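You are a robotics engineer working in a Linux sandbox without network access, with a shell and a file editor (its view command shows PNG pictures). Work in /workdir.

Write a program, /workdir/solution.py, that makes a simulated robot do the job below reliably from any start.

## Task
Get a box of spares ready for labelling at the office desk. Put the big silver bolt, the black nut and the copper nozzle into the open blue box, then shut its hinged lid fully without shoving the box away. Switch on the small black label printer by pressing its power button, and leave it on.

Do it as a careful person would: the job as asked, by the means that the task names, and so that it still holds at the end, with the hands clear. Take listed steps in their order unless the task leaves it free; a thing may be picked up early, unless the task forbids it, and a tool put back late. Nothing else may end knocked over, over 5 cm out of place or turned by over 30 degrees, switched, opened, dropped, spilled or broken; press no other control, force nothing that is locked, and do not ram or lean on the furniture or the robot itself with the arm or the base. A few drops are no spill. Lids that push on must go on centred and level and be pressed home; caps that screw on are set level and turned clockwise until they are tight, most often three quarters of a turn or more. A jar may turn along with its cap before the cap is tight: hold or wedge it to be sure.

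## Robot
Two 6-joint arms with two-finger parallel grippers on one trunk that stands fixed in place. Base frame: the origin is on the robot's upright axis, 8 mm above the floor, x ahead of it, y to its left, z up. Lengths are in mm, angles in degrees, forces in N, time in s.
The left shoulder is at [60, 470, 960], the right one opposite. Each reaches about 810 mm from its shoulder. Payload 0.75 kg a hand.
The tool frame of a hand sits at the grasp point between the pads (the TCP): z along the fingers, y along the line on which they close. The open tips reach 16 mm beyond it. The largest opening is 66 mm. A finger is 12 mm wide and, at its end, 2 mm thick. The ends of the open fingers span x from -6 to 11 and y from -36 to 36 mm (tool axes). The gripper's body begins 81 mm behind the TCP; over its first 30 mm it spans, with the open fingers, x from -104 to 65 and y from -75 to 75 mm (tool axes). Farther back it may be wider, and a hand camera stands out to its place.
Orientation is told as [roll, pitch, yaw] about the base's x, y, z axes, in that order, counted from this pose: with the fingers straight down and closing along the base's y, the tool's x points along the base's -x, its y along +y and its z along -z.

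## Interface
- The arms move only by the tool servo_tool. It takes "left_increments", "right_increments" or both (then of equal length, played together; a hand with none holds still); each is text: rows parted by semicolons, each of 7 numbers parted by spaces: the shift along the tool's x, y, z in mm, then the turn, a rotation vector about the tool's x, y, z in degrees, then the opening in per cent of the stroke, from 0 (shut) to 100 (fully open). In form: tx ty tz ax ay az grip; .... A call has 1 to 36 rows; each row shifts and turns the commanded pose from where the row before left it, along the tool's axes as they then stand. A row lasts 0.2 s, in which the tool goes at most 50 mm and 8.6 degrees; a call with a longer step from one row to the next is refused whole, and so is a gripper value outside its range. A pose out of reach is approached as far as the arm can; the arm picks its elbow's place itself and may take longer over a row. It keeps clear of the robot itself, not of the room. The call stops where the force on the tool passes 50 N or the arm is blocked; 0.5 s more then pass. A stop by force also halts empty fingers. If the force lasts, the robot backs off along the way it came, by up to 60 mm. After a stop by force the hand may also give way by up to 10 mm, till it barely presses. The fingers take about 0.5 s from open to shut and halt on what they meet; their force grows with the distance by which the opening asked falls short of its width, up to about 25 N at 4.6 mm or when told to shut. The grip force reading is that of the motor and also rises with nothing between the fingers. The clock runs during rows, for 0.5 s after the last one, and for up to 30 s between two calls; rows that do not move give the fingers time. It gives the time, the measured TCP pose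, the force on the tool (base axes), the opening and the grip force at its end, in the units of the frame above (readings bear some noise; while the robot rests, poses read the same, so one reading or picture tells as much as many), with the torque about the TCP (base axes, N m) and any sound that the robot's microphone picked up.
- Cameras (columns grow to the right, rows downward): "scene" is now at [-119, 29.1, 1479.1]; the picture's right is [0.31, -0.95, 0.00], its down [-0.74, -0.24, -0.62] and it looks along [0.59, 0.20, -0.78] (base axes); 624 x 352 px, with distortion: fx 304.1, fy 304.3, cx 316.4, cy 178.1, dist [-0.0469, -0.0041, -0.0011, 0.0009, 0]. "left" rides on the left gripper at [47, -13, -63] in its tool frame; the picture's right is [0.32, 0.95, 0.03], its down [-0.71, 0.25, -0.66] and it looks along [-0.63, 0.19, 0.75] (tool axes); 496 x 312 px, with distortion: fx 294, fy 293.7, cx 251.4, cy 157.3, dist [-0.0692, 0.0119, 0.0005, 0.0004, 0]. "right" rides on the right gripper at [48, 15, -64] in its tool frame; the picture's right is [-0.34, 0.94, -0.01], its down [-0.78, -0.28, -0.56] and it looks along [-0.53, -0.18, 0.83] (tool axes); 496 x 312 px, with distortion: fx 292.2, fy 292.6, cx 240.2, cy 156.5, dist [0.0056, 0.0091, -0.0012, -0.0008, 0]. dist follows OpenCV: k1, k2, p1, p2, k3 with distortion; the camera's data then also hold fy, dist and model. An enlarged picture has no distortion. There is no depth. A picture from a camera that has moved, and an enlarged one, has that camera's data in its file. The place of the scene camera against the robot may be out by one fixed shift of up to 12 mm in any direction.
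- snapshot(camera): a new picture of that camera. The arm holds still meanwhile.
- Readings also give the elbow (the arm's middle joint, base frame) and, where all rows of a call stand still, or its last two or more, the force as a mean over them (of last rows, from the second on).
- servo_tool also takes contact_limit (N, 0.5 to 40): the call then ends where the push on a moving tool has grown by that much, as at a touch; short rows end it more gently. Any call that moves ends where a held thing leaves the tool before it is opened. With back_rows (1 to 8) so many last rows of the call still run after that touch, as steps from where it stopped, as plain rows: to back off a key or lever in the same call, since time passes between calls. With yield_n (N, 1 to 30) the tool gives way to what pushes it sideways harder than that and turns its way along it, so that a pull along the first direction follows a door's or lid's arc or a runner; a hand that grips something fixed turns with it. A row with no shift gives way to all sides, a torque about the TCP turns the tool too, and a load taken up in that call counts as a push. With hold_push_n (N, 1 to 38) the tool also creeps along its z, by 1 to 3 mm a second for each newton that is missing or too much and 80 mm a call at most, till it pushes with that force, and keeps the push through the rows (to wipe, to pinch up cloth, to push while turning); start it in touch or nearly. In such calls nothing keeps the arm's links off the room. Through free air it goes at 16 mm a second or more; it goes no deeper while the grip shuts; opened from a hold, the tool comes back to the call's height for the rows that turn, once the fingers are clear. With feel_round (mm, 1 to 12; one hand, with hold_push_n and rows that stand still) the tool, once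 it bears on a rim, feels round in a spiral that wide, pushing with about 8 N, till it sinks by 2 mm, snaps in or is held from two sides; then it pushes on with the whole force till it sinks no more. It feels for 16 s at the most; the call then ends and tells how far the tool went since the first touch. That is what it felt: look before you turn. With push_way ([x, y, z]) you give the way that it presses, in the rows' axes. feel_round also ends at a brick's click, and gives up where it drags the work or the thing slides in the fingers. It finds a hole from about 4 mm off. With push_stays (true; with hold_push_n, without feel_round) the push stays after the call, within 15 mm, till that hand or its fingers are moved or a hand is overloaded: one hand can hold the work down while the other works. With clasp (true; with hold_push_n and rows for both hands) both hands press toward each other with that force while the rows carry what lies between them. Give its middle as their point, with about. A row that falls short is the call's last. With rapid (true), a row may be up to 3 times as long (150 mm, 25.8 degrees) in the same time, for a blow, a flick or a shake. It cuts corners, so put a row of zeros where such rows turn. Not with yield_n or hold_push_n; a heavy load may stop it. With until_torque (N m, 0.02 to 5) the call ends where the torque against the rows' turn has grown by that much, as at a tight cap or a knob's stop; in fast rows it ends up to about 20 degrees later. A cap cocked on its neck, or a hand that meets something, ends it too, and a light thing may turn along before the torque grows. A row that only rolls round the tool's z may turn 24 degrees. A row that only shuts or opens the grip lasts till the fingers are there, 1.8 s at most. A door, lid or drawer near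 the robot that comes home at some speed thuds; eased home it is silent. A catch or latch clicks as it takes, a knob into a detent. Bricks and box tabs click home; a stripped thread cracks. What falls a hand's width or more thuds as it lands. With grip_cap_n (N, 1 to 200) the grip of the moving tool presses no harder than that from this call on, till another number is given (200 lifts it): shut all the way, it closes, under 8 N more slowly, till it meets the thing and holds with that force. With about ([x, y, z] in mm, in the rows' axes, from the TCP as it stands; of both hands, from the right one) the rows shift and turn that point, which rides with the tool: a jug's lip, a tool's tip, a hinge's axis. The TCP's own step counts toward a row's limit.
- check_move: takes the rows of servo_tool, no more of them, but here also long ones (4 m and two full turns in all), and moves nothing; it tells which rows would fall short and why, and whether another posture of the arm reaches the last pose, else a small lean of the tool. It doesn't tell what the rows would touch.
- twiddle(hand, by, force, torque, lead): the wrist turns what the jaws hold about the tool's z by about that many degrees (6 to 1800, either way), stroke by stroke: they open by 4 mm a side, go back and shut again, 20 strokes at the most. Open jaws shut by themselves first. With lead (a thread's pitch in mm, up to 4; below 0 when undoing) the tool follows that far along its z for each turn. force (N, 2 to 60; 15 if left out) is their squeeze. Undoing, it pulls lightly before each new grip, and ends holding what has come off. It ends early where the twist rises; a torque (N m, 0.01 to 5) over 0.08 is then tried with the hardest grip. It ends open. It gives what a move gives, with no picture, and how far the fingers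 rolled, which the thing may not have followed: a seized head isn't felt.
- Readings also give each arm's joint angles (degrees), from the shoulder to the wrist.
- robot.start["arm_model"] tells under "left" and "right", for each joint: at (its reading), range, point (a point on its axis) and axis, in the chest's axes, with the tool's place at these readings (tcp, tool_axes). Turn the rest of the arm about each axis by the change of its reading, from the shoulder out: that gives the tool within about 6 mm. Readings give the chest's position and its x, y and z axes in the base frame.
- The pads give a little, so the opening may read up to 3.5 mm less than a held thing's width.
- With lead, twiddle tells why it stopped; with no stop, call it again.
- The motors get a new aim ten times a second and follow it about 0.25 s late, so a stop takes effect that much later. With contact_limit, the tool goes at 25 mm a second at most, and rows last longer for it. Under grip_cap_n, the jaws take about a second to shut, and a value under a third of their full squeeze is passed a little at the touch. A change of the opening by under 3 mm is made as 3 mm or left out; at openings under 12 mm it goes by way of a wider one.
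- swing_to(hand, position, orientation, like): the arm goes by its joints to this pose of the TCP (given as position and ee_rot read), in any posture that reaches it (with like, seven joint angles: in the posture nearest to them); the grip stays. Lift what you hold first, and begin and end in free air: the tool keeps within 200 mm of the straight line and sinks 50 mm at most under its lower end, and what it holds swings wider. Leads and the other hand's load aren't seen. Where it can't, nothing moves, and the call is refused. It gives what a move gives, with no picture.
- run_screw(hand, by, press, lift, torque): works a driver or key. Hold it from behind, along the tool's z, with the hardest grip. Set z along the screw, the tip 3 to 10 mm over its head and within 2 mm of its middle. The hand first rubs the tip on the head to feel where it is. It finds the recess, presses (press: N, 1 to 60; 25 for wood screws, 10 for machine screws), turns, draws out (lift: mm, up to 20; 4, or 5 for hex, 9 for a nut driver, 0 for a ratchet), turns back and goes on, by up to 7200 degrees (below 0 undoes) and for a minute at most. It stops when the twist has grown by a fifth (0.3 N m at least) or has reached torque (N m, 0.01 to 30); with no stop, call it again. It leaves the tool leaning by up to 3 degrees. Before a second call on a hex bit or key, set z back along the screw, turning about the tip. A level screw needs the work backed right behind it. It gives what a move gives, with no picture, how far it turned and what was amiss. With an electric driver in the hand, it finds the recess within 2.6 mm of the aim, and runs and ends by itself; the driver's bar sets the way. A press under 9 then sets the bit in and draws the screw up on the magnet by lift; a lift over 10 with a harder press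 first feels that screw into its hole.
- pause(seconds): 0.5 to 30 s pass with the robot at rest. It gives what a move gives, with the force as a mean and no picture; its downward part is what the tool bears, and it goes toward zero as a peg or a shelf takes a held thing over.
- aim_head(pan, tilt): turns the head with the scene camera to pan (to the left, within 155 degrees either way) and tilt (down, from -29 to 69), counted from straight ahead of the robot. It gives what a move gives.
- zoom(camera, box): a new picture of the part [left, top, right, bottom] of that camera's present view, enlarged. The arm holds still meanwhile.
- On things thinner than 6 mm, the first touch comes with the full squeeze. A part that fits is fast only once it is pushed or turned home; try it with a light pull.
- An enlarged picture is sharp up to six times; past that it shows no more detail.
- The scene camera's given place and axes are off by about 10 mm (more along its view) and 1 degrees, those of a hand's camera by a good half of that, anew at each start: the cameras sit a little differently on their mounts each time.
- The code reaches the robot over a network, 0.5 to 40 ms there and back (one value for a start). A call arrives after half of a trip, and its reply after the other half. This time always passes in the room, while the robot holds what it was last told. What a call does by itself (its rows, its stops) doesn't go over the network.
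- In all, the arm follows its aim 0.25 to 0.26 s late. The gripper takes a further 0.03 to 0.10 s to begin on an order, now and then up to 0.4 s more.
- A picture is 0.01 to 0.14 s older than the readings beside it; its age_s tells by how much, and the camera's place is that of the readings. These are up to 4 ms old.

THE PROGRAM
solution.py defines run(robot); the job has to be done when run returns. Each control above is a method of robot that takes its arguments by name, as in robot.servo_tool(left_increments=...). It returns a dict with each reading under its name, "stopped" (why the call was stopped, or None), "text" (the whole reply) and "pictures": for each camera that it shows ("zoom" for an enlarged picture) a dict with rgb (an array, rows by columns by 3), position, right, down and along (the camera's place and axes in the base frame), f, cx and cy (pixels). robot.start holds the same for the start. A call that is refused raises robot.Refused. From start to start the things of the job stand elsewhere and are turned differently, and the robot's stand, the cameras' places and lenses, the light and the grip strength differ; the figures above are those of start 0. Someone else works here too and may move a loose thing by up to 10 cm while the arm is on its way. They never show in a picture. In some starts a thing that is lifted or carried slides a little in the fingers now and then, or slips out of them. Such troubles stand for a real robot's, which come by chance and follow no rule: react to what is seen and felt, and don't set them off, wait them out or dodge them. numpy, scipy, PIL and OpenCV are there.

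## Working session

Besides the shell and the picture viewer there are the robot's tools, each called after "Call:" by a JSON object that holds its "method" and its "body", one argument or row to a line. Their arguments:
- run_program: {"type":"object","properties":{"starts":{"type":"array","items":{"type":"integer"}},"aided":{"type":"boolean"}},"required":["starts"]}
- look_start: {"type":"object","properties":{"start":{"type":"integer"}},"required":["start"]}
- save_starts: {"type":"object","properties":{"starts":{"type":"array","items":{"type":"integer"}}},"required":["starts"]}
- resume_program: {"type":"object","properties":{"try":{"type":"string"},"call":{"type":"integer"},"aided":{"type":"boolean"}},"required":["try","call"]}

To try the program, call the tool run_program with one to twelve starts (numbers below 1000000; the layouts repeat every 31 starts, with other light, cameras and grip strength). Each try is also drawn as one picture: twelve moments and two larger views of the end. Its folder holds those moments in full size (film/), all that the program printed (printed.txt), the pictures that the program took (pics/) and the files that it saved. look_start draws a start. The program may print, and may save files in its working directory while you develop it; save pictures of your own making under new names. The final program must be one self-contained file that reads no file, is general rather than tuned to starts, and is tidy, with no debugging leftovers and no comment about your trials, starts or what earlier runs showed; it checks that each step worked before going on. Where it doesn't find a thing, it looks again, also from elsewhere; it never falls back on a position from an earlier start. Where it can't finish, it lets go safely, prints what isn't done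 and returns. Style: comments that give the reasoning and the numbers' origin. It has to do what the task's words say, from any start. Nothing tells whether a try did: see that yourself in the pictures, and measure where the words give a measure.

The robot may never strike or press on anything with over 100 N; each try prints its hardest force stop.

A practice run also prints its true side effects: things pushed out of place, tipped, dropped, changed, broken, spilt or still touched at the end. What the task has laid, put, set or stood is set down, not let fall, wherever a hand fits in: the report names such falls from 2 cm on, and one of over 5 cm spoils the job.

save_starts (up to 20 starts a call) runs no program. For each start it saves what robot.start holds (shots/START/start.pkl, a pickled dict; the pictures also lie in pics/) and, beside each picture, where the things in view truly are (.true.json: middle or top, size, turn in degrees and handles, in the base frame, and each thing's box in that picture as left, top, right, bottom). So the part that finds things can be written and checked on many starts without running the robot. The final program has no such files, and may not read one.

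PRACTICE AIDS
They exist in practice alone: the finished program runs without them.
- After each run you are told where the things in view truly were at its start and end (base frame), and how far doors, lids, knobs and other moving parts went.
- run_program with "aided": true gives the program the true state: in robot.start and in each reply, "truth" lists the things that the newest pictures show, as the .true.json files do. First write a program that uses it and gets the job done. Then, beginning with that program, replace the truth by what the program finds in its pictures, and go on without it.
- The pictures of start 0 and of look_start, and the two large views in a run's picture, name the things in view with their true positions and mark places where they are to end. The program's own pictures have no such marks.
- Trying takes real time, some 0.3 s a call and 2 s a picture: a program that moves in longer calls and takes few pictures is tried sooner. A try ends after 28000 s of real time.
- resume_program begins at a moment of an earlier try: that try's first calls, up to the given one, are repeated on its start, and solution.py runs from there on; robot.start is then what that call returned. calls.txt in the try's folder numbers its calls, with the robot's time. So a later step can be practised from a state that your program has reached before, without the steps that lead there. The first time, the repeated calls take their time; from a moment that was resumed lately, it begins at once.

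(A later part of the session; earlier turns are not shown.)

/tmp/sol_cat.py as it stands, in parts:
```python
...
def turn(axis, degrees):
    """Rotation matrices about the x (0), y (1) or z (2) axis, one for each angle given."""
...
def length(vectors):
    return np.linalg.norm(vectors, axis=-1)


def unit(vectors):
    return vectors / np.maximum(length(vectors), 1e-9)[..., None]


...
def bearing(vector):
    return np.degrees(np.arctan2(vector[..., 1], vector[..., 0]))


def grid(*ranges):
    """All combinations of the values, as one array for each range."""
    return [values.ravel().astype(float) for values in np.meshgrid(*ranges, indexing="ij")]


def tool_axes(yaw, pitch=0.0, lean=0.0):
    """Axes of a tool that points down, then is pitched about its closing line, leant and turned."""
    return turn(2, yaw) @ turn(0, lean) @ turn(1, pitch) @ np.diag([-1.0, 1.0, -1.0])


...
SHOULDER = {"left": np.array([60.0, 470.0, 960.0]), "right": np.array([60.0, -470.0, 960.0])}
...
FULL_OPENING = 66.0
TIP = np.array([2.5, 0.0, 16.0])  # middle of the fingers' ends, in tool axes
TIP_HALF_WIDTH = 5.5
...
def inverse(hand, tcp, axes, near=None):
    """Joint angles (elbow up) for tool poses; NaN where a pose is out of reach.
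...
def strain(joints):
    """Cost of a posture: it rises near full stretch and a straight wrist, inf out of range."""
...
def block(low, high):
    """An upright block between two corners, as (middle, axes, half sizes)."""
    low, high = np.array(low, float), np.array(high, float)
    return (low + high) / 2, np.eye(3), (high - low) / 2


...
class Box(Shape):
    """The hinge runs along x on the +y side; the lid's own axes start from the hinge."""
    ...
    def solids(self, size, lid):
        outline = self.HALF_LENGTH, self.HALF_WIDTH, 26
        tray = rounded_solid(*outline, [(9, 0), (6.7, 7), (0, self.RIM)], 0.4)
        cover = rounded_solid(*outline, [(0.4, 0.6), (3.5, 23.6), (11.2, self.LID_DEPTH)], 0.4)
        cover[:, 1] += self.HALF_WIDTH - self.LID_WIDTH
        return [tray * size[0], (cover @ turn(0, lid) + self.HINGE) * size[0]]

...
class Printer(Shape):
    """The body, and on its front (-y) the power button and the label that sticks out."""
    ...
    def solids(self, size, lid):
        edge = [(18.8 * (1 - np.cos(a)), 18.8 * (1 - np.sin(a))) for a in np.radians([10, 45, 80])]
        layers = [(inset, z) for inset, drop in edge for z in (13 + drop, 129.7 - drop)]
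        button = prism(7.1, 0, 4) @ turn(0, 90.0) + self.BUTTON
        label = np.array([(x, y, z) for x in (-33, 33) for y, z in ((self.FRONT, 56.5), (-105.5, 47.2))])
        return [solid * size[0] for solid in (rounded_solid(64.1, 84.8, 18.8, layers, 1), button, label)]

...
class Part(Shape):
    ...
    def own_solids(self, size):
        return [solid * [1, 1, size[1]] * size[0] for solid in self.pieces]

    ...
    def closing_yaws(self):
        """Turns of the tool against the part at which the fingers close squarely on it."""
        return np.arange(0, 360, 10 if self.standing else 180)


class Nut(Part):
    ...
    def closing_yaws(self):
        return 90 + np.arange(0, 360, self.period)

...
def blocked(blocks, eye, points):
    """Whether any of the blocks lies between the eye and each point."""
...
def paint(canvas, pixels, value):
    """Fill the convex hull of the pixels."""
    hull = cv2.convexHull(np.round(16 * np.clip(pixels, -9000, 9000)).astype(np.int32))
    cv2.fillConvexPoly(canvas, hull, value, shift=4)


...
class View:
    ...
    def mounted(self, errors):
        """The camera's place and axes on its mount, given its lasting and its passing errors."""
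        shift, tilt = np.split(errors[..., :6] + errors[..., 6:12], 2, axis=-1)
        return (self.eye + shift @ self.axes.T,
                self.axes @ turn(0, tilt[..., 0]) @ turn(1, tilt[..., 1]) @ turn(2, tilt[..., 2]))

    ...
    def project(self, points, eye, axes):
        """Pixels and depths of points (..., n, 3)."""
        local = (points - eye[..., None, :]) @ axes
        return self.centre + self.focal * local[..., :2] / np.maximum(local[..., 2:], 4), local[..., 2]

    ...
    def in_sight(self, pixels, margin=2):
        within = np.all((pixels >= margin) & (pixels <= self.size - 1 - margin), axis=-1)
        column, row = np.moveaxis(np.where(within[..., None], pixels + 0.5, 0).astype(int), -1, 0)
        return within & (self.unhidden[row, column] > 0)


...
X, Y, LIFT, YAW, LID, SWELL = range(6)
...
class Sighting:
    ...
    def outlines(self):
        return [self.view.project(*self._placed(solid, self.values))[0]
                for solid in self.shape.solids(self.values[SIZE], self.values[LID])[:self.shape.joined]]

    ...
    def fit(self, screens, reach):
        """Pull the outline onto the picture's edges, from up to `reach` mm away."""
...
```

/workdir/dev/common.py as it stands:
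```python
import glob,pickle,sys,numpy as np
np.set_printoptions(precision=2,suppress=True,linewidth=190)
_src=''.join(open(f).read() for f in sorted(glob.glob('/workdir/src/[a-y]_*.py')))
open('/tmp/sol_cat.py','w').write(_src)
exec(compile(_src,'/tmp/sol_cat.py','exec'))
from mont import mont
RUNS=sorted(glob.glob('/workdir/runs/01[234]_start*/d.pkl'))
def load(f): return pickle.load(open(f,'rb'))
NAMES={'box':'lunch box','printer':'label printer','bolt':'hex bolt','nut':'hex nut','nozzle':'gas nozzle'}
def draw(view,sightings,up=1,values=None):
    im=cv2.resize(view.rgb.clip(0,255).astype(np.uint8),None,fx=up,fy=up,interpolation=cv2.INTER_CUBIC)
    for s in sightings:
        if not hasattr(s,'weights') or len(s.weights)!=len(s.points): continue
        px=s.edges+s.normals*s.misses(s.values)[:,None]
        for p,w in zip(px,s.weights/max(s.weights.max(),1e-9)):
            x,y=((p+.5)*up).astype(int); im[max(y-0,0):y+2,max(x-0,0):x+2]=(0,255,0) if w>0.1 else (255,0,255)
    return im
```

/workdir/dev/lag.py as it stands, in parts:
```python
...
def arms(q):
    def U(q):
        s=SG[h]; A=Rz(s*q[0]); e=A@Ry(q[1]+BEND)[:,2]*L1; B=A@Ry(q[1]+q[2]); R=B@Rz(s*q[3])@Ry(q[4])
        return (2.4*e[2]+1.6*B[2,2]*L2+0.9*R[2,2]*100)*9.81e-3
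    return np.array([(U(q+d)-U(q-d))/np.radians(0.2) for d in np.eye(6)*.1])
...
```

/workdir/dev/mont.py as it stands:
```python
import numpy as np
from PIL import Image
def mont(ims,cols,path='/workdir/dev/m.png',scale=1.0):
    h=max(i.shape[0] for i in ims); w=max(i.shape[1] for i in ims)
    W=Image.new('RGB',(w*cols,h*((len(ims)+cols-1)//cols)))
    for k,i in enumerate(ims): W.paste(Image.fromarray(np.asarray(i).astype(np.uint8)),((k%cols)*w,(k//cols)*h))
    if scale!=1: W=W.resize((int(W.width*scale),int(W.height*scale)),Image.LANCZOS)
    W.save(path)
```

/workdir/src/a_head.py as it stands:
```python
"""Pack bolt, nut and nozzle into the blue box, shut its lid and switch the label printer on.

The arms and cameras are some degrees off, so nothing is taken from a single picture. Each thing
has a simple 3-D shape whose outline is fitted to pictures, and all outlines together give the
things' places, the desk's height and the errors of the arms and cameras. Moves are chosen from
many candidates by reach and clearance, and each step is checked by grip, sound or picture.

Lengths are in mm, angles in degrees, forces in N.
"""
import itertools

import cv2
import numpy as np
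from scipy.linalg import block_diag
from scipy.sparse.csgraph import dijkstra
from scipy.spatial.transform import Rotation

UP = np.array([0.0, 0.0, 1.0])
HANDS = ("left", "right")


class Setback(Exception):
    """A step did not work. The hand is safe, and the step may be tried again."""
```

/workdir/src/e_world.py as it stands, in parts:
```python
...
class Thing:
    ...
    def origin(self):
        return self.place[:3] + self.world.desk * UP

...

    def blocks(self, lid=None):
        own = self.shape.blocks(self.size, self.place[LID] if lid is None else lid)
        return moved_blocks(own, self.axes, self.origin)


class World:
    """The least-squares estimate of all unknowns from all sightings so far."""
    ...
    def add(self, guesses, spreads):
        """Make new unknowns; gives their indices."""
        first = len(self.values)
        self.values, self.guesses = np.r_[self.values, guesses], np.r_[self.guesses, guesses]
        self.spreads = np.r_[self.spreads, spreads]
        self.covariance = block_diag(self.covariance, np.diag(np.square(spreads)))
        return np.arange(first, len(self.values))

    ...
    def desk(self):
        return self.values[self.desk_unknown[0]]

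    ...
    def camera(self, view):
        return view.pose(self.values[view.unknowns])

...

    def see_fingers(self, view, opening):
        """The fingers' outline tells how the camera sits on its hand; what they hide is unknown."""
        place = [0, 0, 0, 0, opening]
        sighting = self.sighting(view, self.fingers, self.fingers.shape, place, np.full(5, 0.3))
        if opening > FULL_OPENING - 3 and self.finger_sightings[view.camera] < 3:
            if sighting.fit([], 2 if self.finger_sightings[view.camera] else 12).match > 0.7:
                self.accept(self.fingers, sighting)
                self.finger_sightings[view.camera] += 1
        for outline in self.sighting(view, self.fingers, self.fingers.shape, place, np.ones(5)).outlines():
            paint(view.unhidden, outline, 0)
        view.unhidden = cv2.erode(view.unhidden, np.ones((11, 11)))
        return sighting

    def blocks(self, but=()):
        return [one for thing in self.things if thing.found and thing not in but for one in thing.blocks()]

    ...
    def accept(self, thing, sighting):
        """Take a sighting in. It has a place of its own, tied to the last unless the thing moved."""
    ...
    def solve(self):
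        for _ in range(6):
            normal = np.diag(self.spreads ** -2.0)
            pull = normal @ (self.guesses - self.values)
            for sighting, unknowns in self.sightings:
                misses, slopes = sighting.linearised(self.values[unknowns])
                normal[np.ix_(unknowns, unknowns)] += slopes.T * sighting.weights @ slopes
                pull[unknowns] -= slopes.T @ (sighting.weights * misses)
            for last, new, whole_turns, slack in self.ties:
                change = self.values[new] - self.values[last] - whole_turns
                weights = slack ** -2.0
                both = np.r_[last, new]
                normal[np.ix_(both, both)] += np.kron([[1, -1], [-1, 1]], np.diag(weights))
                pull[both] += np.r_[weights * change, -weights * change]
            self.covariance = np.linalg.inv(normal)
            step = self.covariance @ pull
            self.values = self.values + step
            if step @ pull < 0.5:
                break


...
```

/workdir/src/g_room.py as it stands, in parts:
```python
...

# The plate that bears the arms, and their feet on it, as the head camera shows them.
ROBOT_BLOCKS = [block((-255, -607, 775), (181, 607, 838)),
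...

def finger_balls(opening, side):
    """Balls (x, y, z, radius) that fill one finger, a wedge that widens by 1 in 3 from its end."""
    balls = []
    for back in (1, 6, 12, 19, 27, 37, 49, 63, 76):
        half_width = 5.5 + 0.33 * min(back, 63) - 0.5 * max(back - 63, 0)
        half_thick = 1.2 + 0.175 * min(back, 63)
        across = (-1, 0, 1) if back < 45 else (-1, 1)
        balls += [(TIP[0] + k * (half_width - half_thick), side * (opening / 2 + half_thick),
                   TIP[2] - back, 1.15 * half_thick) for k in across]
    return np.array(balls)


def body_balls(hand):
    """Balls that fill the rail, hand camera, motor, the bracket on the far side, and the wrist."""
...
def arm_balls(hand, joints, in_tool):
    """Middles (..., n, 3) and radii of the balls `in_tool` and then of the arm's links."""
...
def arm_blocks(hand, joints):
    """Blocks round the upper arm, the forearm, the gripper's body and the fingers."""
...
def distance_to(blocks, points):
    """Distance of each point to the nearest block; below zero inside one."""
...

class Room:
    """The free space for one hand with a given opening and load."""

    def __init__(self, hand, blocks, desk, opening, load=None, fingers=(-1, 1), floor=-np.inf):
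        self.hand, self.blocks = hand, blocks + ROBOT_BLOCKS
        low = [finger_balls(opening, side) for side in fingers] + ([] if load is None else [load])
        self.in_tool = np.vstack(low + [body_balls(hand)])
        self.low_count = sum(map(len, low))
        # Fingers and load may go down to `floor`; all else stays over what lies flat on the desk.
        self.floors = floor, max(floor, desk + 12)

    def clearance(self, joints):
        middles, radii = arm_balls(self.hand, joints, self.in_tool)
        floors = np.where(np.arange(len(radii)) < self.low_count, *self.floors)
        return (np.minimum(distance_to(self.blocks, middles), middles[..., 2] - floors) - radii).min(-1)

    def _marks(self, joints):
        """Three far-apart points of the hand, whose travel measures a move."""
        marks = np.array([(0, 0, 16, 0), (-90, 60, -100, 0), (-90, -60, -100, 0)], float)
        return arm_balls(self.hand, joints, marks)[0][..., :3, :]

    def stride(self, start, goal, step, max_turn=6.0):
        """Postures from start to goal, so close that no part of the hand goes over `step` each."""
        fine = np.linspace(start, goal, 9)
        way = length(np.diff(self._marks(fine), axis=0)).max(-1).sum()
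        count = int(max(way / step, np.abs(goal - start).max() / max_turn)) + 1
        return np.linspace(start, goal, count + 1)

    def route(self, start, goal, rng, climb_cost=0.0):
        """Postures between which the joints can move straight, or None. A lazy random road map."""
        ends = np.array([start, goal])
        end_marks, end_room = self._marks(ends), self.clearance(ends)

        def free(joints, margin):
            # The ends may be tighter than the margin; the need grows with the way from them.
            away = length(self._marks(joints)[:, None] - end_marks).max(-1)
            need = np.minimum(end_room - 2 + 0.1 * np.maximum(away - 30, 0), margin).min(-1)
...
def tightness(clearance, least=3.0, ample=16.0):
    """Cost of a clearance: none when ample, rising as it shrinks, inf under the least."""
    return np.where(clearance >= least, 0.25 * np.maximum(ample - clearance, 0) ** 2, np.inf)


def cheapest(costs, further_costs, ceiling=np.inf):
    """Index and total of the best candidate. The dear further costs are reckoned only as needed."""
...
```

View /workdir/dev/m.png

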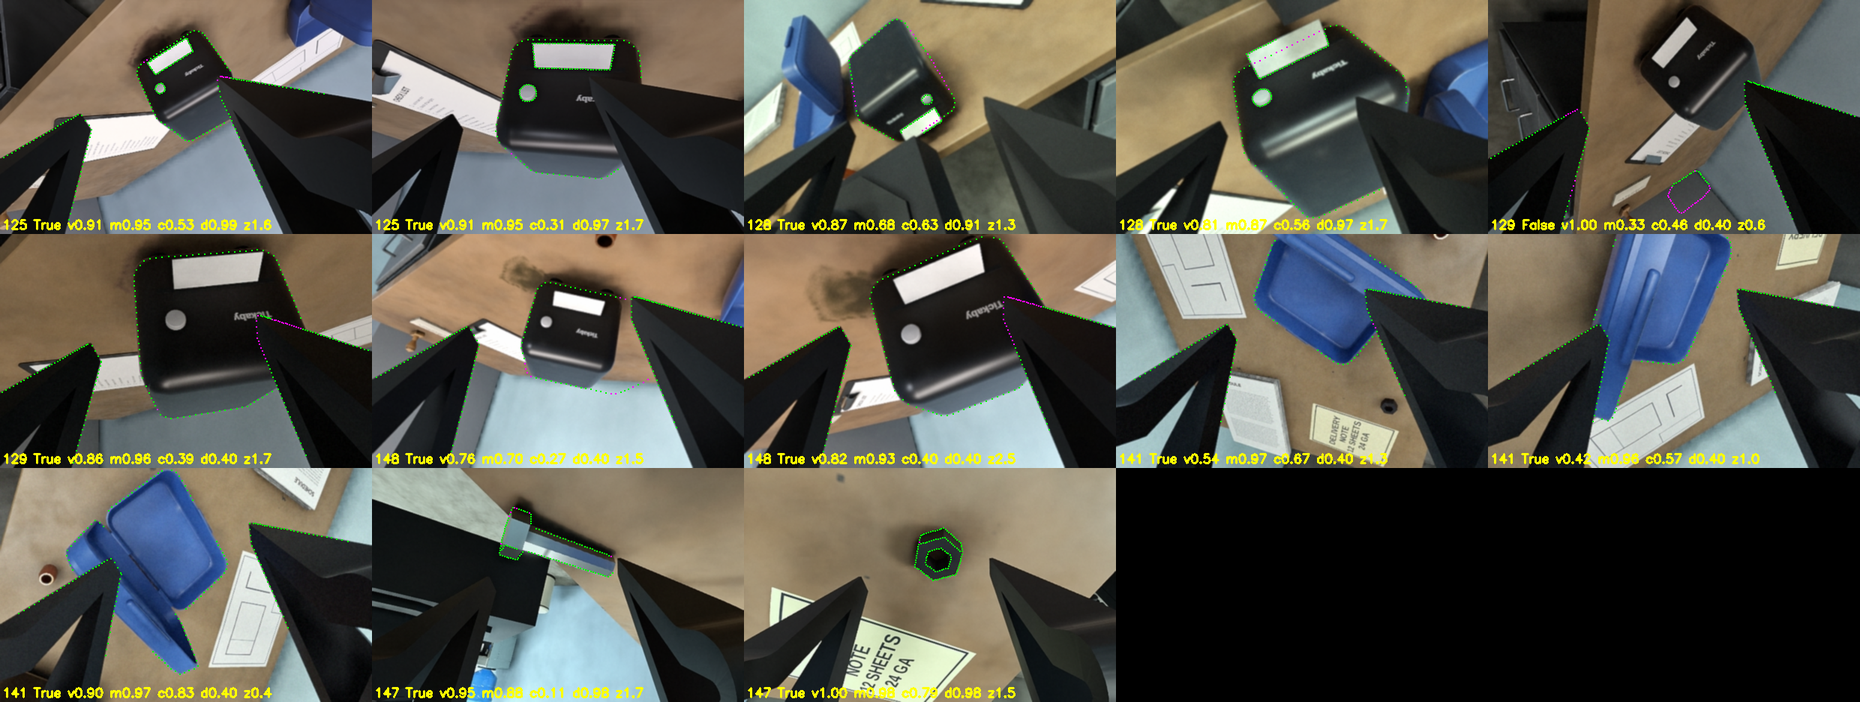

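```bash
cd /workdir/src && python - <<'E'
s=open('e_world.py').read()
s=s.replace('''                normal[np.ix_(unknowns, unknowns)] += slopes.T * sighting.weights @ slopes
                pull[unknowns] -= slopes.T @ (sighting.weights * misses)
''','''                # Sound sightings leave 5 to 20 here; one at odds with the rest counts less.
                weights = sighting.weights * min(40 / (sighting.weights @ misses ** 2), 1)
                normal[np.ix_(unknowns, unknowns)] += slopes.T * weights @ slopes
                pull[unknowns] -= slopes.T @ (weights * misses)
''')
a=s.index("    def see_fingers("); b=s.index("    def blocks(self, but")
s=s[:a]+'''    def _fingers(self, view, opening):
        return self.sighting(view, self.fingers, self.fingers.shape, [0, 0, 0, 0, opening], np.full(5, 0.3))

    def fit_fingers(self, view, opening):
        """The outline of the open fingers tells how the camera sits on its hand."""
        known = self.finger_sightings[view.camera]
        if opening > FULL_OPENING - 3 and known < 3:
            sighting = self._fingers(view, opening).fit([], 2 if known else 12)
            if sighting.match > 0.8:
                self.accept(self.fingers, sighting)
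                self.finger_sightings[view.camera] += 1

    def mask_fingers(self, view, opening):
        for outline in self._fingers(view, opening).outlines():
            paint(view.unhidden, outline, 0)
        view.unhidden = cv2.erode(view.unhidden, np.ones((11, 11)))

'''+s[b:]
s=s.replace('''    def blocks(self, lid=None):
        own''','''    def suppose(self, shape, place):
        """Note where the hand has put it, until a picture tells better."""
        self.shape, self.place_unknowns = shape, self.world.add(place, np.full(5, 30.0))

    def corners(self):
        return np.vstack(self.shape.solids(self.size, self.place[LID])) @ self.axes.T + self.origin

    def blocks(self, lid=None):
        own''')
open('e_world.py','w').write(s)
s=open('g_room.py').read()
a=s.index("# The plate"); b=s.index("def finger_balls")
s=s[:a]+'''# The plate that bears the arms and their feet on it, as the head camera shows them; its mast.
ROBOT_BLOCKS = [block((-255, -607, 775), (181, 607, 838)),
                block((-140, 370, 830), (162, 570, 860)), block((-140, -570, 830), (162, -370, 860)),
                block((-10, 400, 830), (130, 540, 985)), block((-10, -540, 830), (130, -400, 985))]
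MAST = block((-260, -70, 830), (-80, 70, 1550))


'''+s[b:]
a=s.index("class Room:"); b=s.index("    def _marks(")
s=s[:a]+'''class Room:
    """The free space for one hand with a given opening and load.

    Walls are not looked for. Instead the hand keeps within FENCE of the lines from its shoulder
    to the things, which stand on the near half of a desk that is some 750 mm deep.
    """
    FENCE = 370.0

    def __init__(self, hand, blocks, desk, sites, opening, load=None, floor=-np.inf, fingers=(-1, 1)):
        self.hand, self.blocks = hand, blocks + ROBOT_BLOCKS + [MAST]
        self.spokes = (np.reshape(sites, (-1, 3)) - SHOULDER[hand])[:, :2]
        low = [finger_balls(opening, side) for side in fingers] + ([] if load is None else [load])
        self.in_tool = np.vstack(low + [body_balls(hand)])
        self.low_count = sum(map(len, low))
        # Fingers and load may go down to `floor`; all else stays over what lies flat on the desk.
        self.floors = floor, max(floor, desk + 8)

    def clearance(self, joints, more_blocks=()):
        middles, radii = arm_balls(self.hand, joints, self.in_tool)
        floors = np.where(np.arange(len(radii)) < self.low_count, *self.floors)
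        gaps = np.minimum(distance_to(self.blocks + list(more_blocks), middles), middles[..., 2] - floors) - radii
        if len(self.spokes):
            out = (middles[..., ::6, None, :] - SHOULDER[self.hand])[..., :2]
            along = np.clip((out * self.spokes).sum(-1) / length(self.spokes) ** 2, 0, 1)
            stray = length(out - along[..., None] * self.spokes).min(-1)
            gaps[..., ::6] = np.minimum(gaps[..., ::6], np.maximum(self.FENCE - stray, 480 - length(out[..., 0, :])) - 50)
        return gaps.min(-1)

'''+s[b:]
open('g_room.py','w').write(s)
E
cat > h_plans.py <<'E'
# ---------------------------------------------------------------------------- choosing moves
#
# Each plan lays out a grid of tool poses and takes the cheapest. The costs are in rough points:
# ten stand for a marked drawback, such as an arm near full stretch or a gap under 10 mm.

Plan = types.SimpleNamespace
APPROACH = 55.0  # the straight last stretch to a grip or a release; it clears a 45 mm rim


class Planner:
    def __init__(self, world, arms):
        self.world, self.arms = world, arms

    def other_arms(self, hand):
        return [one for other, arm in self.arms.items() if other != hand for one in arm_blocks(other, arm.joints)]

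    def room(self, hand, opening, but=(), more=(), **options):
        sites = [thing.origin for thing in self.world.things if thing.found]
        return Room(hand, self.world.blocks(but) + list(more), self.world.desk, sites, opening, **options)

    def effort(self, hand, joints):
        """Cost of getting to postures from the present one."""
        return 0.04 * length(joints - self.arms[hand].joints)

    def park(self, hand, eye, spots, weights):
        """A high, folded posture that hides least of the spots from the head's camera."""
        options = np.array([(waist, *fold) for waist in range(-165, 31, 15)
                            for fold in ((-35, 105, 0, 100, 0), (-12, 95, 0, 95, 0))], float)
        hidden = [weights @ blocked(arm_blocks(hand, joints), eye, spots) / weights.sum() for joints in options]
        # An arm that points ahead or inward would be in the other arm's way.
        return options[np.argmin(100 * np.array(hidden) + 0.03 * np.abs(options[:, 0] + 90))]

    def view(self, hand, sample, points, distances, but=(), facing=UP, wish=None, floor=25.0):
        """A posture from which the hand's camera sees the points, best from the side `facing`."""
        mount, axes = sample.mounted(self.world.values[sample.unknowns])
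        middle = (points.min(0) + points.max(0)) / 2
        yaw, pitch, lean, distance = grid(range(0, 360, 15), range(-75, 76, 15), range(-45, 46, 15), distances)
        tools = tool_axes(yaw, pitch, lean)
        sight = tools @ unit(axes[:, 2] - 0.12 * axes[:, 1])  # the fingers leave most room there
        eyes = middle - sight * distance[:, None]
        joints = inverse(hand, eyes - tools @ mount, tools)
        slant = np.degrees(np.arccos(np.clip(-sight @ facing, -1, 1)))
        costs = (strain(joints) + 0.02 * np.maximum(slant - 30, 0) ** 2 + 15 * np.log(distance / distances[0])
                 + (self.effort(hand, joints) if wish is None else wish(joints)))
        room = self.room(hand, FULL_OPENING, floor=self.world.desk + floor)
        screens = self.world.blocks(but) + ROBOT_BLOCKS
        points = points[np.linspace(0, len(points) - 1, min(len(points), 24)).astype(int)]

        def further_costs(batch):
            pixels = sample.project(points, eyes[batch], tools[batch] @ axes)[0]
            seen = (sample.in_sight(pixels, 12) & ~blocked(screens, eyes[batch, None], points)).mean(-1)
            return np.where(seen > 0.3, 70 * (1 - seen), np.inf) + tightness(room.clearance(joints[batch]), 14, 22)

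        best, cost = cheapest(np.where(slant < 70, costs, np.inf), further_costs)
        return None if best is None else Plan(hand=hand, joints=joints[best], cost=cost)

    def _grips(self, hand, part):
        """All ways to close on a part: TCPs, tool axes, costs, and which ways hold it alike."""
        shape, size = part.shape, part.size
        if shape.standing and isinstance(shape, Nozzle):
            # It is too tall to stand under the shut lid, so it is taken aslant, to be laid down.
            pitches, leans = np.r_[-80:-24:8, 32:81:8], [0]
        else:
            pitches, leans = np.r_[-60:61:12], [0] if isinstance(shape, Nut) else [-24, -12, 0, 12, 24]
        yaw, pitch, lean = grid(shape.closing_yaws(), pitches, leans)
        tools = tool_axes(yaw + part.place[YAW], pitch, lean)
        balance = part.origin + part.axes @ (shape.middle(size) + shape.posture[:, 2] * shape.grip_at * size[0])
        # The tips pass the part's middle by 8 mm, or as far as they can while 3 mm off the desk.
        tips = balance + 8 * tools[..., 2]
        lowest = tips[:, 2] - np.abs(tools[:, 2, :2]) @ [TIP_HALF_WIDTH, self.opening(part) / 2]
        short = np.maximum(part.origin[2] + 3 - lowest, 0)
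        costs = 0.3 * np.abs(lean) + short + 0.004 * np.maximum(np.abs(pitch) - np.abs(pitches).min(), 0) ** 2
        kinds = list(zip(pitch, lean, yaw * (not shape.standing)))
        return tips + short[:, None] * UP - tools @ TIP, tools, costs, kinds

    @staticmethod
    def opening(part):
        return part.shape.width * part.size[0] + 20

    def _straight(self, hand, room, tcp, tools, way):
        """Postures at the far end of a straight approach, and the cost of the whole stretch."""
        end = inverse(hand, tcp, tools)
        stretch = inverse(hand, tcp + np.multiply.outer(np.linspace(0, APPROACH, 4), way), tools, near=end)
        costs = tightness(room.clearance(end))
        open_end = np.isfinite(costs)
        costs[open_end] = tightness(room.clearance(stretch[:, open_end]).min(0))
        return stretch[-1], costs + 0.5 * strain(stretch).max(0)

    def transfer(self, hand, part, ceiling=np.inf, staging=None):
        """The best way to grip a part and to set it down, in the box or else at a staging spot."""
        tcps, tools, costs, kinds = self._grips(hand, part)
        joints = inverse(hand, tcps, tools)
        ways = unit(0.5 * UP - tools[..., 2])
        hovers, stretch_costs = self._straight(hand, self.room(hand, self.opening(part), but=[part]), tcps, tools, ways)
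        costs = np.nan_to_num(costs + strain(joints) + stretch_costs + 0.5 * self.effort(hand, joints), nan=np.inf, posinf=np.inf)
        best, tried = None, set()
        for index in np.argsort(costs):
            if costs[index] >= ceiling:
                break
            if kinds[index] in tried:
                continue
            tried.add(kinds[index])
            grip = Plan(hand=hand, part=part, tcp=tcps[index], axes=tools[index], way=ways[index], hover=hovers[index],
                        held_axes=tools[index].T @ part.axes @ part.shape.posture,
                        held_middle=(part.origin + part.shape.middle(part.size) - tcps[index]) @ tools[index])
            balls = part.shape.balls * [1, 1, part.size[1], 1] * part.size[0]
            grip.load = np.c_[balls[:, :3] @ grip.held_axes.T + grip.held_middle, balls[:, 3]]
            grip.release = self.release(grip, ceiling - costs[index], staging)
            if grip.release:
                best = grip
                best.cost = costs[index] + grip.release.cost
                ceiling = best.cost - 2  # smaller gains are not worth the search
        return best

    def release(self, grip, ceiling=np.inf, staging=None):
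        """The best pose at which the held part touches down, all but lying flat."""
        hand, part, box = grip.hand, grip.part, self.world.box
        rest = next(shape for shape in part.shapes if shape.standing == isinstance(shape, Nut))
        opening = self.opening(part) - 8
        tools = tool_axes(*grid(range(0, 360, 15), range(-64, 65, 8), range(-45, 46, 15)))
        held = np.vstack(part.shape.own_solids(part.size)) @ grip.held_axes.T + grip.held_middle
        tips = TIP + np.array([(x * TIP_HALF_WIDTH, y * opening / 2, 0) for x in (-1, 1) for y in (-1, 1)])
        height = np.maximum(-(tools[:, 2] @ held.T).min(-1), 1.5 - (tools[:, 2] @ tips.T).min(-1))
        drop = height + tools[:, 2] @ grip.held_middle - rest.middle(part.size)[2]
        if staging is None:
            x, y = grid([-66, -40, 0, 40, 66], [-32, -16, 0, 16, 32])
            spots = np.c_[x, y, np.full(len(x), Box.FLOOR)] * box.size[0] @ box.axes.T + box.origin
            # Laying the nozzle down takes the tray's whole length, so the others keep to its sides.
            spot_costs = 0.15 * (32 - np.abs(y)) * (not isinstance(rest, Nozzle))
        else:
            spots, spot_costs = staging
        turns, places = (index.astype(int) for index in grid(np.flatnonzero(drop < 14), range(len(spots))))
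        tools, drop = tools[turns], drop[turns]
        tcps = spots[places] - tools @ grip.held_middle * [1, 1, 0] + height[turns, None] * UP
        joints = inverse(hand, tcps, tools)
        ways = unit(2 * UP - tools[..., 2])
        room = self.room(hand, opening, but=[part], load=grip.load)
        costs = 0.1 * drop ** 2 + spot_costs[places] + strain(joints) + 0.02 * length(joints - grip.hover)
        best, cost = cheapest(costs, lambda batch: self._straight(hand, room, tcps[batch], tools[batch], ways[batch])[1], ceiling)
        if best is None:
            return None
        own = tools[best] @ grip.held_axes
        place = np.r_[spots[places[best]] - self.world.desk * UP, bearing(own[:, 0] if rest.standing else -own[:, 2]), 0]
        return Plan(tcp=tcps[best], axes=tools[best], way=ways[best], opening=opening, cost=cost, drop=drop[best],
                    hover=inverse(hand, tcps[best] + APPROACH * ways[best], tools[best], near=joints[best]),
                    shape=rest, place=place)

    def lid_sweep(self, hand):
        """Postures in which the open hand straddles the lid's edge, and one pad draws it over.

        The pad follows the edge's arc, so it does not rub on it; rubbing would drag the box along.
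        """
        box = self.world.box
        angles = np.linspace(box.place[LID] + 6, LID_FALLS, 12)
        yaw, pitch, lean, x, share = grid(range(0, 360, 15), range(-75, 76, 15), range(-60, 61, 12), range(-72, 73, 24), (0, 0.6))
        lids = box.axes @ turn(0, -angles)[:, None]
        tools = box.axes @ turn(0, (angles[0] - angles)[:, None] * share) @ tool_axes(yaw, pitch, lean)
        edge = np.c_[x, np.full(len(x), 5 - Box.LID_WIDTH), np.full(len(x), Box.LID_DEPTH - 2)]
        edges = box.origin + (box.axes @ Box.HINGE + (lids @ edge[..., None])[..., 0]) * box.size[0]
        forth = -(lids @ unit(np.array([0, Box.LID_DEPTH, Box.LID_WIDTH])))
        side = -np.sign((tools[0, ..., 1] * forth[0]).sum(-1))  # of the finger behind the lid
        pad = TIP + np.c_[0 * side, side * FULL_OPENING / 2, np.full(len(x), -16.0)]
        squareness = (-side[:, None] * tools[..., 1] * forth).sum(-1).min(0)
        keep = np.flatnonzero((squareness > 0.4) & ((tools[..., 2] * lids[..., 1]).sum(-1).min(0) > 0.15))
        tools, side = tools[:, keep], side[keep]
        tcps = edges[:, keep] - (tools @ pad[keep, :, None])[..., 0]
        # It comes in along the lid's plane and leaves upward.
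        tcps = np.concatenate([tcps[:1] - 40 * lids[0, ..., 1], tcps, tcps[-1:] + 40 * UP])
        tools = np.concatenate([tools[:1], tools, tools[-1:]])
        joints = inverse(hand, tcps, tools, near=inverse(hand, tcps[6], tools[6]))
        costs = (strain(joints).max(0) + 60 * (1 - squareness[keep]) + 0.05 * np.abs(x[keep])
                 + 0.5 * np.abs(np.diff(joints, axis=0)).max((0, 2)) + 0.5 * self.effort(hand, joints[0]))
        rooms = {sign: self.room(hand, FULL_OPENING, but=[box], fingers=[-sign]) for sign in (-1, 1)}

        def further_costs(batch):
            gaps = np.zeros(len(batch))
            for sign, room in rooms.items():
                these = side[batch] == sign
                gaps[these] = np.min([room.clearance(joints[step, batch[these]], box.blocks(angle)) for step, angle in
                                      ((0, box.place[LID]), (1, box.place[LID]), (4, angles[3]), (8, angles[7]), (12, angles[11]), (13, angles[11]))], axis=0)
            return tightness(gaps, 4, 14)

        best, cost = cheapest(costs, further_costs)
        return None if best is None else Plan(hand=hand, path=joints[:, best], cost=cost, info=(squareness[keep][best], *(a[keep][best] for a in (yaw, pitch, lean, x, share))))

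    def poke(self, hand, spots, push, steepest, wish=0.0):
        """A pose in which the shut fingertips touch one of the spots, to press along `push`."""
        yaw, pitch, lean, spot = grid(range(0, 360, 15), range(-90, 91, 10), range(-60, 61, 15), range(len(spots)))
        tools = tool_axes(yaw, pitch, lean)
        slant = np.degrees(np.arccos(np.clip(tools[..., 2] @ push, -1, 1)))
        # Aslant, a corner of the tips touches first.
        corner = TIP + np.clip(4 * push @ tools, -1, 1) * [TIP_HALF_WIDTH - 1, 1.5, 0]
        tcps = spots[spot.astype(int)] - (tools @ corner[..., None])[..., 0]
        joints = inverse(hand, tcps, tools)
        costs = (np.where(slant < steepest, 0.006 * slant ** 2, np.inf) + strain(joints) + 1.5 * spot
                 + 0.5 * self.effort(hand, joints))
        whole, body = self.room(hand, 0.0), self.room(hand, 0.0, fingers=())

        def hover(batch):
            return inverse(hand, tcps[batch] - 25 * push, tools[batch], near=joints[batch])

        best, cost = cheapest(costs, lambda batch: 0.5 * strain(hover(batch)) + tightness(whole.clearance(hover(batch)), 8, 16)
                              + tightness(body.clearance(joints[batch]), 12, 24))
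        if best is None:
            return None
        return Plan(hand=hand, tcp=tcps[best], axes=tools[best], joints=joints[best], hover=hover(best), cost=cost, slant=slant[best])

    def lid_press(self, hand):
        """Over the latch, as near to the front as the lid's top is flat."""
        box = self.world.box
        spots = [(x, 19 - Box.HALF_WIDTH, Box.HINGE[2] + Box.LID_DEPTH) for x in (0, -30, 30, -60, 60)]
        return self.poke(hand, np.array(spots) * box.size[0] @ box.axes.T + box.origin, -UP, 62)

    def button_press(self, hand):
        printer = self.world.printer
        return self.poke(hand, (printer.origin + printer.axes @ Printer.BUTTON * printer.size[0])[None], printer.axes[:, 1], 68)


LID_FALLS = 42.0  # hinge friction holds the lid down to about 50 degrees; below, it falls shut


E
cd ../dev; cat > t_plan.py <<'E'
import os; os.environ['OMP_NUM_THREADS']=os.environ['OPENBLAS_NUM_THREADS']='1'
from common import *
import json,time
from multiprocessing import Pool
def truth(s):
    T={}
    for k in [s]+[int(d) for d in os.listdir('/workdir/shots') if int(d)%31==s]:
        for c in ['scene','left','right']:
            for t in json.load(open(f'/workdir/shots/{k}/pics/000_{c}.true.json'))['things']: T.setdefault(t['name'],t)
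    for f in RUNS:
        if int(f[23:26])%31==s:
            for n,t in load(f)['T'].items(): T.setdefault(n,t)
    if 'label printer' not in T and 'label printer power button' in T:
        b=T['label printer power button']; yaw=bearing(np.array(b['axis']))-90
        T['label printer']=dict(yaw=yaw,centre=np.array(b['centre'])-turn(2,yaw)@[35.2,-87,0])
    return T
def mk(s):
    T=truth(s); w=World(); w.values[w.desk_unknown]=T['lunch box']['foot_top_z'][0]
    for th in w.things:
        t=T.get(NAMES[th.name])
        if t: th.suppose(th.shape,[*t['centre'][:2],0,t['yaw']+30*(th.name=='nut')+180*(th.name=='bolt'),105*(th is w.box)])
    w.values[w.box.size_unknowns[0]]=T['lunch box']['size'][0]/210
    return w,Planner(w,{h:Plan(joints=np.array([0,-10,100,0,90,0.])) for h in HANDS})
def job(s):
    w,P=mk(s); out='%2d '%s
    for part in w.parts:
        if not part.found: out+=part.name+' ? | '; continue
        t0=time.process_time(); best=None
        for h in sorted(HANDS,key=lambda h:length(SHOULDER[h]-w.box.origin)): best=P.transfer(h,part,best.cost if best else np.inf) or best
        if best:
            r=best.release; out+='%s %s c%.0f(%.0f) t%.0f/%.0f d%.0f'%(part.name[:3],best.hand[0],best.cost,r.cost,np.degrees(np.arccos(-best.axes[2,2])),np.degrees(np.arccos(-r.axes[2,2])),r.drop); part.suppose(r.shape,r.place)
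        else: out+=part.name+' NONE'; part.place_unknowns=None
        out+=' %.0fs| '%(time.process_time()-t0)
    def pick(f): return min(filter(None,map(f,HANDS)),key=lambda p:p.cost,default=None)
    t0=time.process_time()
    p=pick(P.lid_sweep); out+='lid '+('%s c%.0f q%.2f %.0f,%.0f,%.0f,%.0f,%.1f'%(p.hand[0],p.cost,*p.info) if p else 'NONE')
    w.values[w.box.place_unknowns[LID]]=2
    p=pick(P.lid_press); out+='| prs '+('%s c%.0f %.0f'%(p.hand[0],p.cost,p.slant) if p else 'NONE')
    if w.printer.found: p=pick(P.button_press); out+='| btn '+('%s c%.0f %.0f'%(p.hand[0],p.cost,p.slant) if p else 'NONE')
    return out+' %.0fs'%(time.process_time()-t0)
if __name__=='__main__':
    with Pool(2) as p: print('\n'.join(p.map(job,[int(a) for a in sys.argv[1:]] or range(31),1)))
E
sed -i 's/^import itertools/import types/' ../src/a_head.py; time python t_plan.py 2>&1 | tail -40
```

```text
 0 bol l c6(4) t0/15 d2 0s| nut l c19(14) t0/24 d6 1s| noz l c41(35) t48/22 d12 2s| lid l c10 q0.94 0,-30,-24,-24,0.6| prs l c4 10| btn r c4 15 1s
 1 bol l c7(4) t12/8 d2 0s| nut l c13(7) t0/24 d6 0s| nozzle NONE 0s| lid l c8 q0.94 180,-15,24,0,0.6| prs l c1 0| btn r c4 10 1s
 2 bol l c6(4) t0/0 d0 0s| nut l c13(7) t0/24 d6 0s| noz l c50(44) t48/22 d12 3s| lid l c14 q0.94 180,75,24,-72,0.6| prs l c1 0| btn l c6 19 1s
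 3 bol l c15(4) t27/28 d3 0s| nut l c23(18) t0/28 d6 2s| nozzle NONE 1s| lid l c18 q0.91 165,-75,12,72,0.6| prs l c3 15| btn r c4 9 1s
 4 bol r c5(3) t0/0 d0 0s| nut r c9(3) t0/16 d4 0s| noz r c43(41) t32/32 d12 2s| lid r c8 q0.94 180,0,24,0,0.6| prs r c1 0| btn r c8 29 1s
 5 bol l c12(5) t24/28 d2 0s| nut NONE 0s| noz l c61(34) t32/35 d12 1s| lid l c8 q0.94 180,0,24,0,0.6| prs l c1 0| btn r c4 10 0s
 6 bol l c5(3) t0/0 d0 0s| nut l c9(4) t0/16 d4 0s| noz l c37(35) t32/32 d12 4s| lid l c8 q0.94 0,-15,-24,0,0.6| prs l c1 0| btn r c5 10 1s
 7 bol l c6(4) t0/0 d0 0s| nut l c10(4) t0/8 d2 0s| noz l c60(57) t40/28 d12 3s| lid l c12 q0.94 180,45,24,0,0.6| prs l c2 0| btn r c4 11 1s
 8 bol l c6(5) t0/15 d2 0s| nut l c15(10) t0/0 d0 1s| noz l c56(53) t32/43 d11 2s| lid l c23 q0.91 165,-75,12,72,0.6| prs l c2 10| btn l c4 10 1s
 9 bol l c68(6) t42/35 d3 0s| nut l c22(10) t36/15 d8 1s| noz l c60(52) t48/22 d12 4s| lid l c8 q0.94 180,0,24,0,0.6| prs l c1 0| btn r c4 9 1s
10 bol r c5(3) t0/0 d0 0s| nut NONE 0s| noz r c36(34) t32/42 d9 2s| lid r c30 q0.91 195,75,12,-72,0.6| prs r c1 0| btn r c15 43 1s
11 bol l c12(9) t12/16 d2 0s| nut l c24(19) t0/38 d10 1s| noz l c43(38) t48/31 d13 1s| lid l c16 q0.94 0,-75,-24,-72,0.6| prs l c6 20| btn r c4 14 1s
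12 bol r c15(12) t12/17 d3 1s| nut r c25(15) t24/17 d7 1s| noz r c37(36) t40/32 d9 2s| lid r c29 q0.64 165,45,12,0,0.0| prs r c6 25| btn r c4 15 0s
13 bol l c22(20) t12/16 d2 2s| nut l c43(38) t0/17 d4 4s| noz l c61(52) t40/24 d12 1s| lid l c38 q0.70 135,75,12,-72,0.6| prs l c10 36| btn r c4 11 1s
14 bol l c11(10) t0/8 d6 1s| nut l c19(14) t0/17 d4 1s| noz l c59(56) t40/32 d9 2s| lid l c14 q0.91 165,75,24,-48,0.6| prs l c5 20| btn r c4 12 1s
15 bol l c6(4) t0/0 d0 0s| nut l c19(4) t24/24 d0 0s| noz l c62(58) t32/38 d13 1s| lid l c12 q0.91 15,60,-24,0,0.6| prs l c2 0| btn l c4 9 0s
16 bol l c11(4) t12/0 d2 0s| nut l c11(5) t0/8 d2 0s| nozzle NONE 3s| lid l c9 q0.94 180,-15,12,0,0.6| prs l c1 0| btn r c5 9 1s
17 bol r c7(5) t0/15 d2 0s| nut r c20(11) t24/0 d6 0s| noz r c40(38) t32/32 d12 2s| lid r c15 q0.91 15,75,-24,72,0.6| prs r c7 30| btn r c15 43 1s
18 bol l c5(4) t0/0 d0 0s| nut l c47(5) t12/22 d4 0s| nozzle NONE 0s| lid l c11 q0.91 165,45,24,0,0.6| prs l c1 0 0s
19 bol l c6(4) t0/0 d0 0s| nut l c11(6) t0/17 d4 0s| noz l c40(38) t32/35 d12 2s| lid l c17 q0.91 165,-75,24,72,0.6| prs l c1 0| btn l c5 14 1s
20 bol l c11(8) t12/22 d4 0s| nut l c25(20) t0/22 d5 2s| noz l c60(58) t40/32 d9 2s| lid l c12 q0.94 0,-30,-12,-48,0.6| prs l c5 15| btn r c12 38 1s
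21 bol l c5(4) t0/15 d2 0s| nut l c11(5) t0/16 d4 0s| noz l c48(45) t40/28 d12 3s| lid l c15 q0.91 345,75,-24,72,0.6| prs l c1 0| btn r c4 9 1s
22 bol l c18(4) t24/15 d1 0s| nut l c12(7) t0/17 d4 0s| noz l c38(36) t40/34 d13 2s| lid l c9 q0.94 0,-15,-24,0,0.6| prs l c2 10| btn l c4 11 1s
23 bolt NONE 0s| nut r c9(4) t0/8 d2 0s| noz r c22(20) t40/24 d12 2s| lid r c16 q0.91 345,75,-12,72,0.6| prs r c1 0| btn r c4 9 1s
24 bolt NONE 1s| nut l c18(13) t0/28 d6 1s| nozzle NONE 0s| lid l c16 q0.94 0,-75,-12,-72,0.6| prs l c7 25| btn r c4 9 1s
25 bol l c5(3) t0/0 d0 0s| nut l c11(6) t0/16 d4 0s| noz l c53(49) t32/32 d12 3s| lid l c15 q0.94 180,60,24,-48,0.6| prs l c1 0| btn l c4 10 1s
26 bol l c14(4) t12/0 d2 0s| nut l c13(4) t24/24 d0 0s| noz l c41(36) t48/22 d12 4s| lid l c9 q0.94 180,0,12,0,0.6| prs l c1 0| btn l c4 14 1s
27 bol l c8(6) t0/15 d2 0s| nut l c19(14) t0/35 d7 1s| noz l c19(16) t40/35 d9 1s| lid l c70 q0.45 240,60,36,-72,0.6| prs l c3 15| btn r c4 11 1s
28 bol l c12(4) t17/22 d2 0s| nut l c10(5) t0/8 d2 0s| noz l c44(41) t40/34 d13 3s| lid l c12 q0.94 180,45,12,0,0.6| prs l c2 10| btn r c4 9 1s
29 bol l c6(4) t0/15 d2 0s| nut l c9(4) t0/8 d2 0s| noz l c57(41) t48/28 d9 1s| lid r c28 q0.91 195,-75,12,72,0.6| prs l c2 10| btn r c4 9 1s
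30 bol l c5(3) t0/15 d2 0s| nut l c9(4) t0/8 d2 0s| noz l c18(15) t32/42 d9 1s| lid r c55 q0.71 180,-75,-12,72,0.0| prs l c1 0 1s
real	0m51.447s
user	1m39.049s
sys	0m2.102s
```

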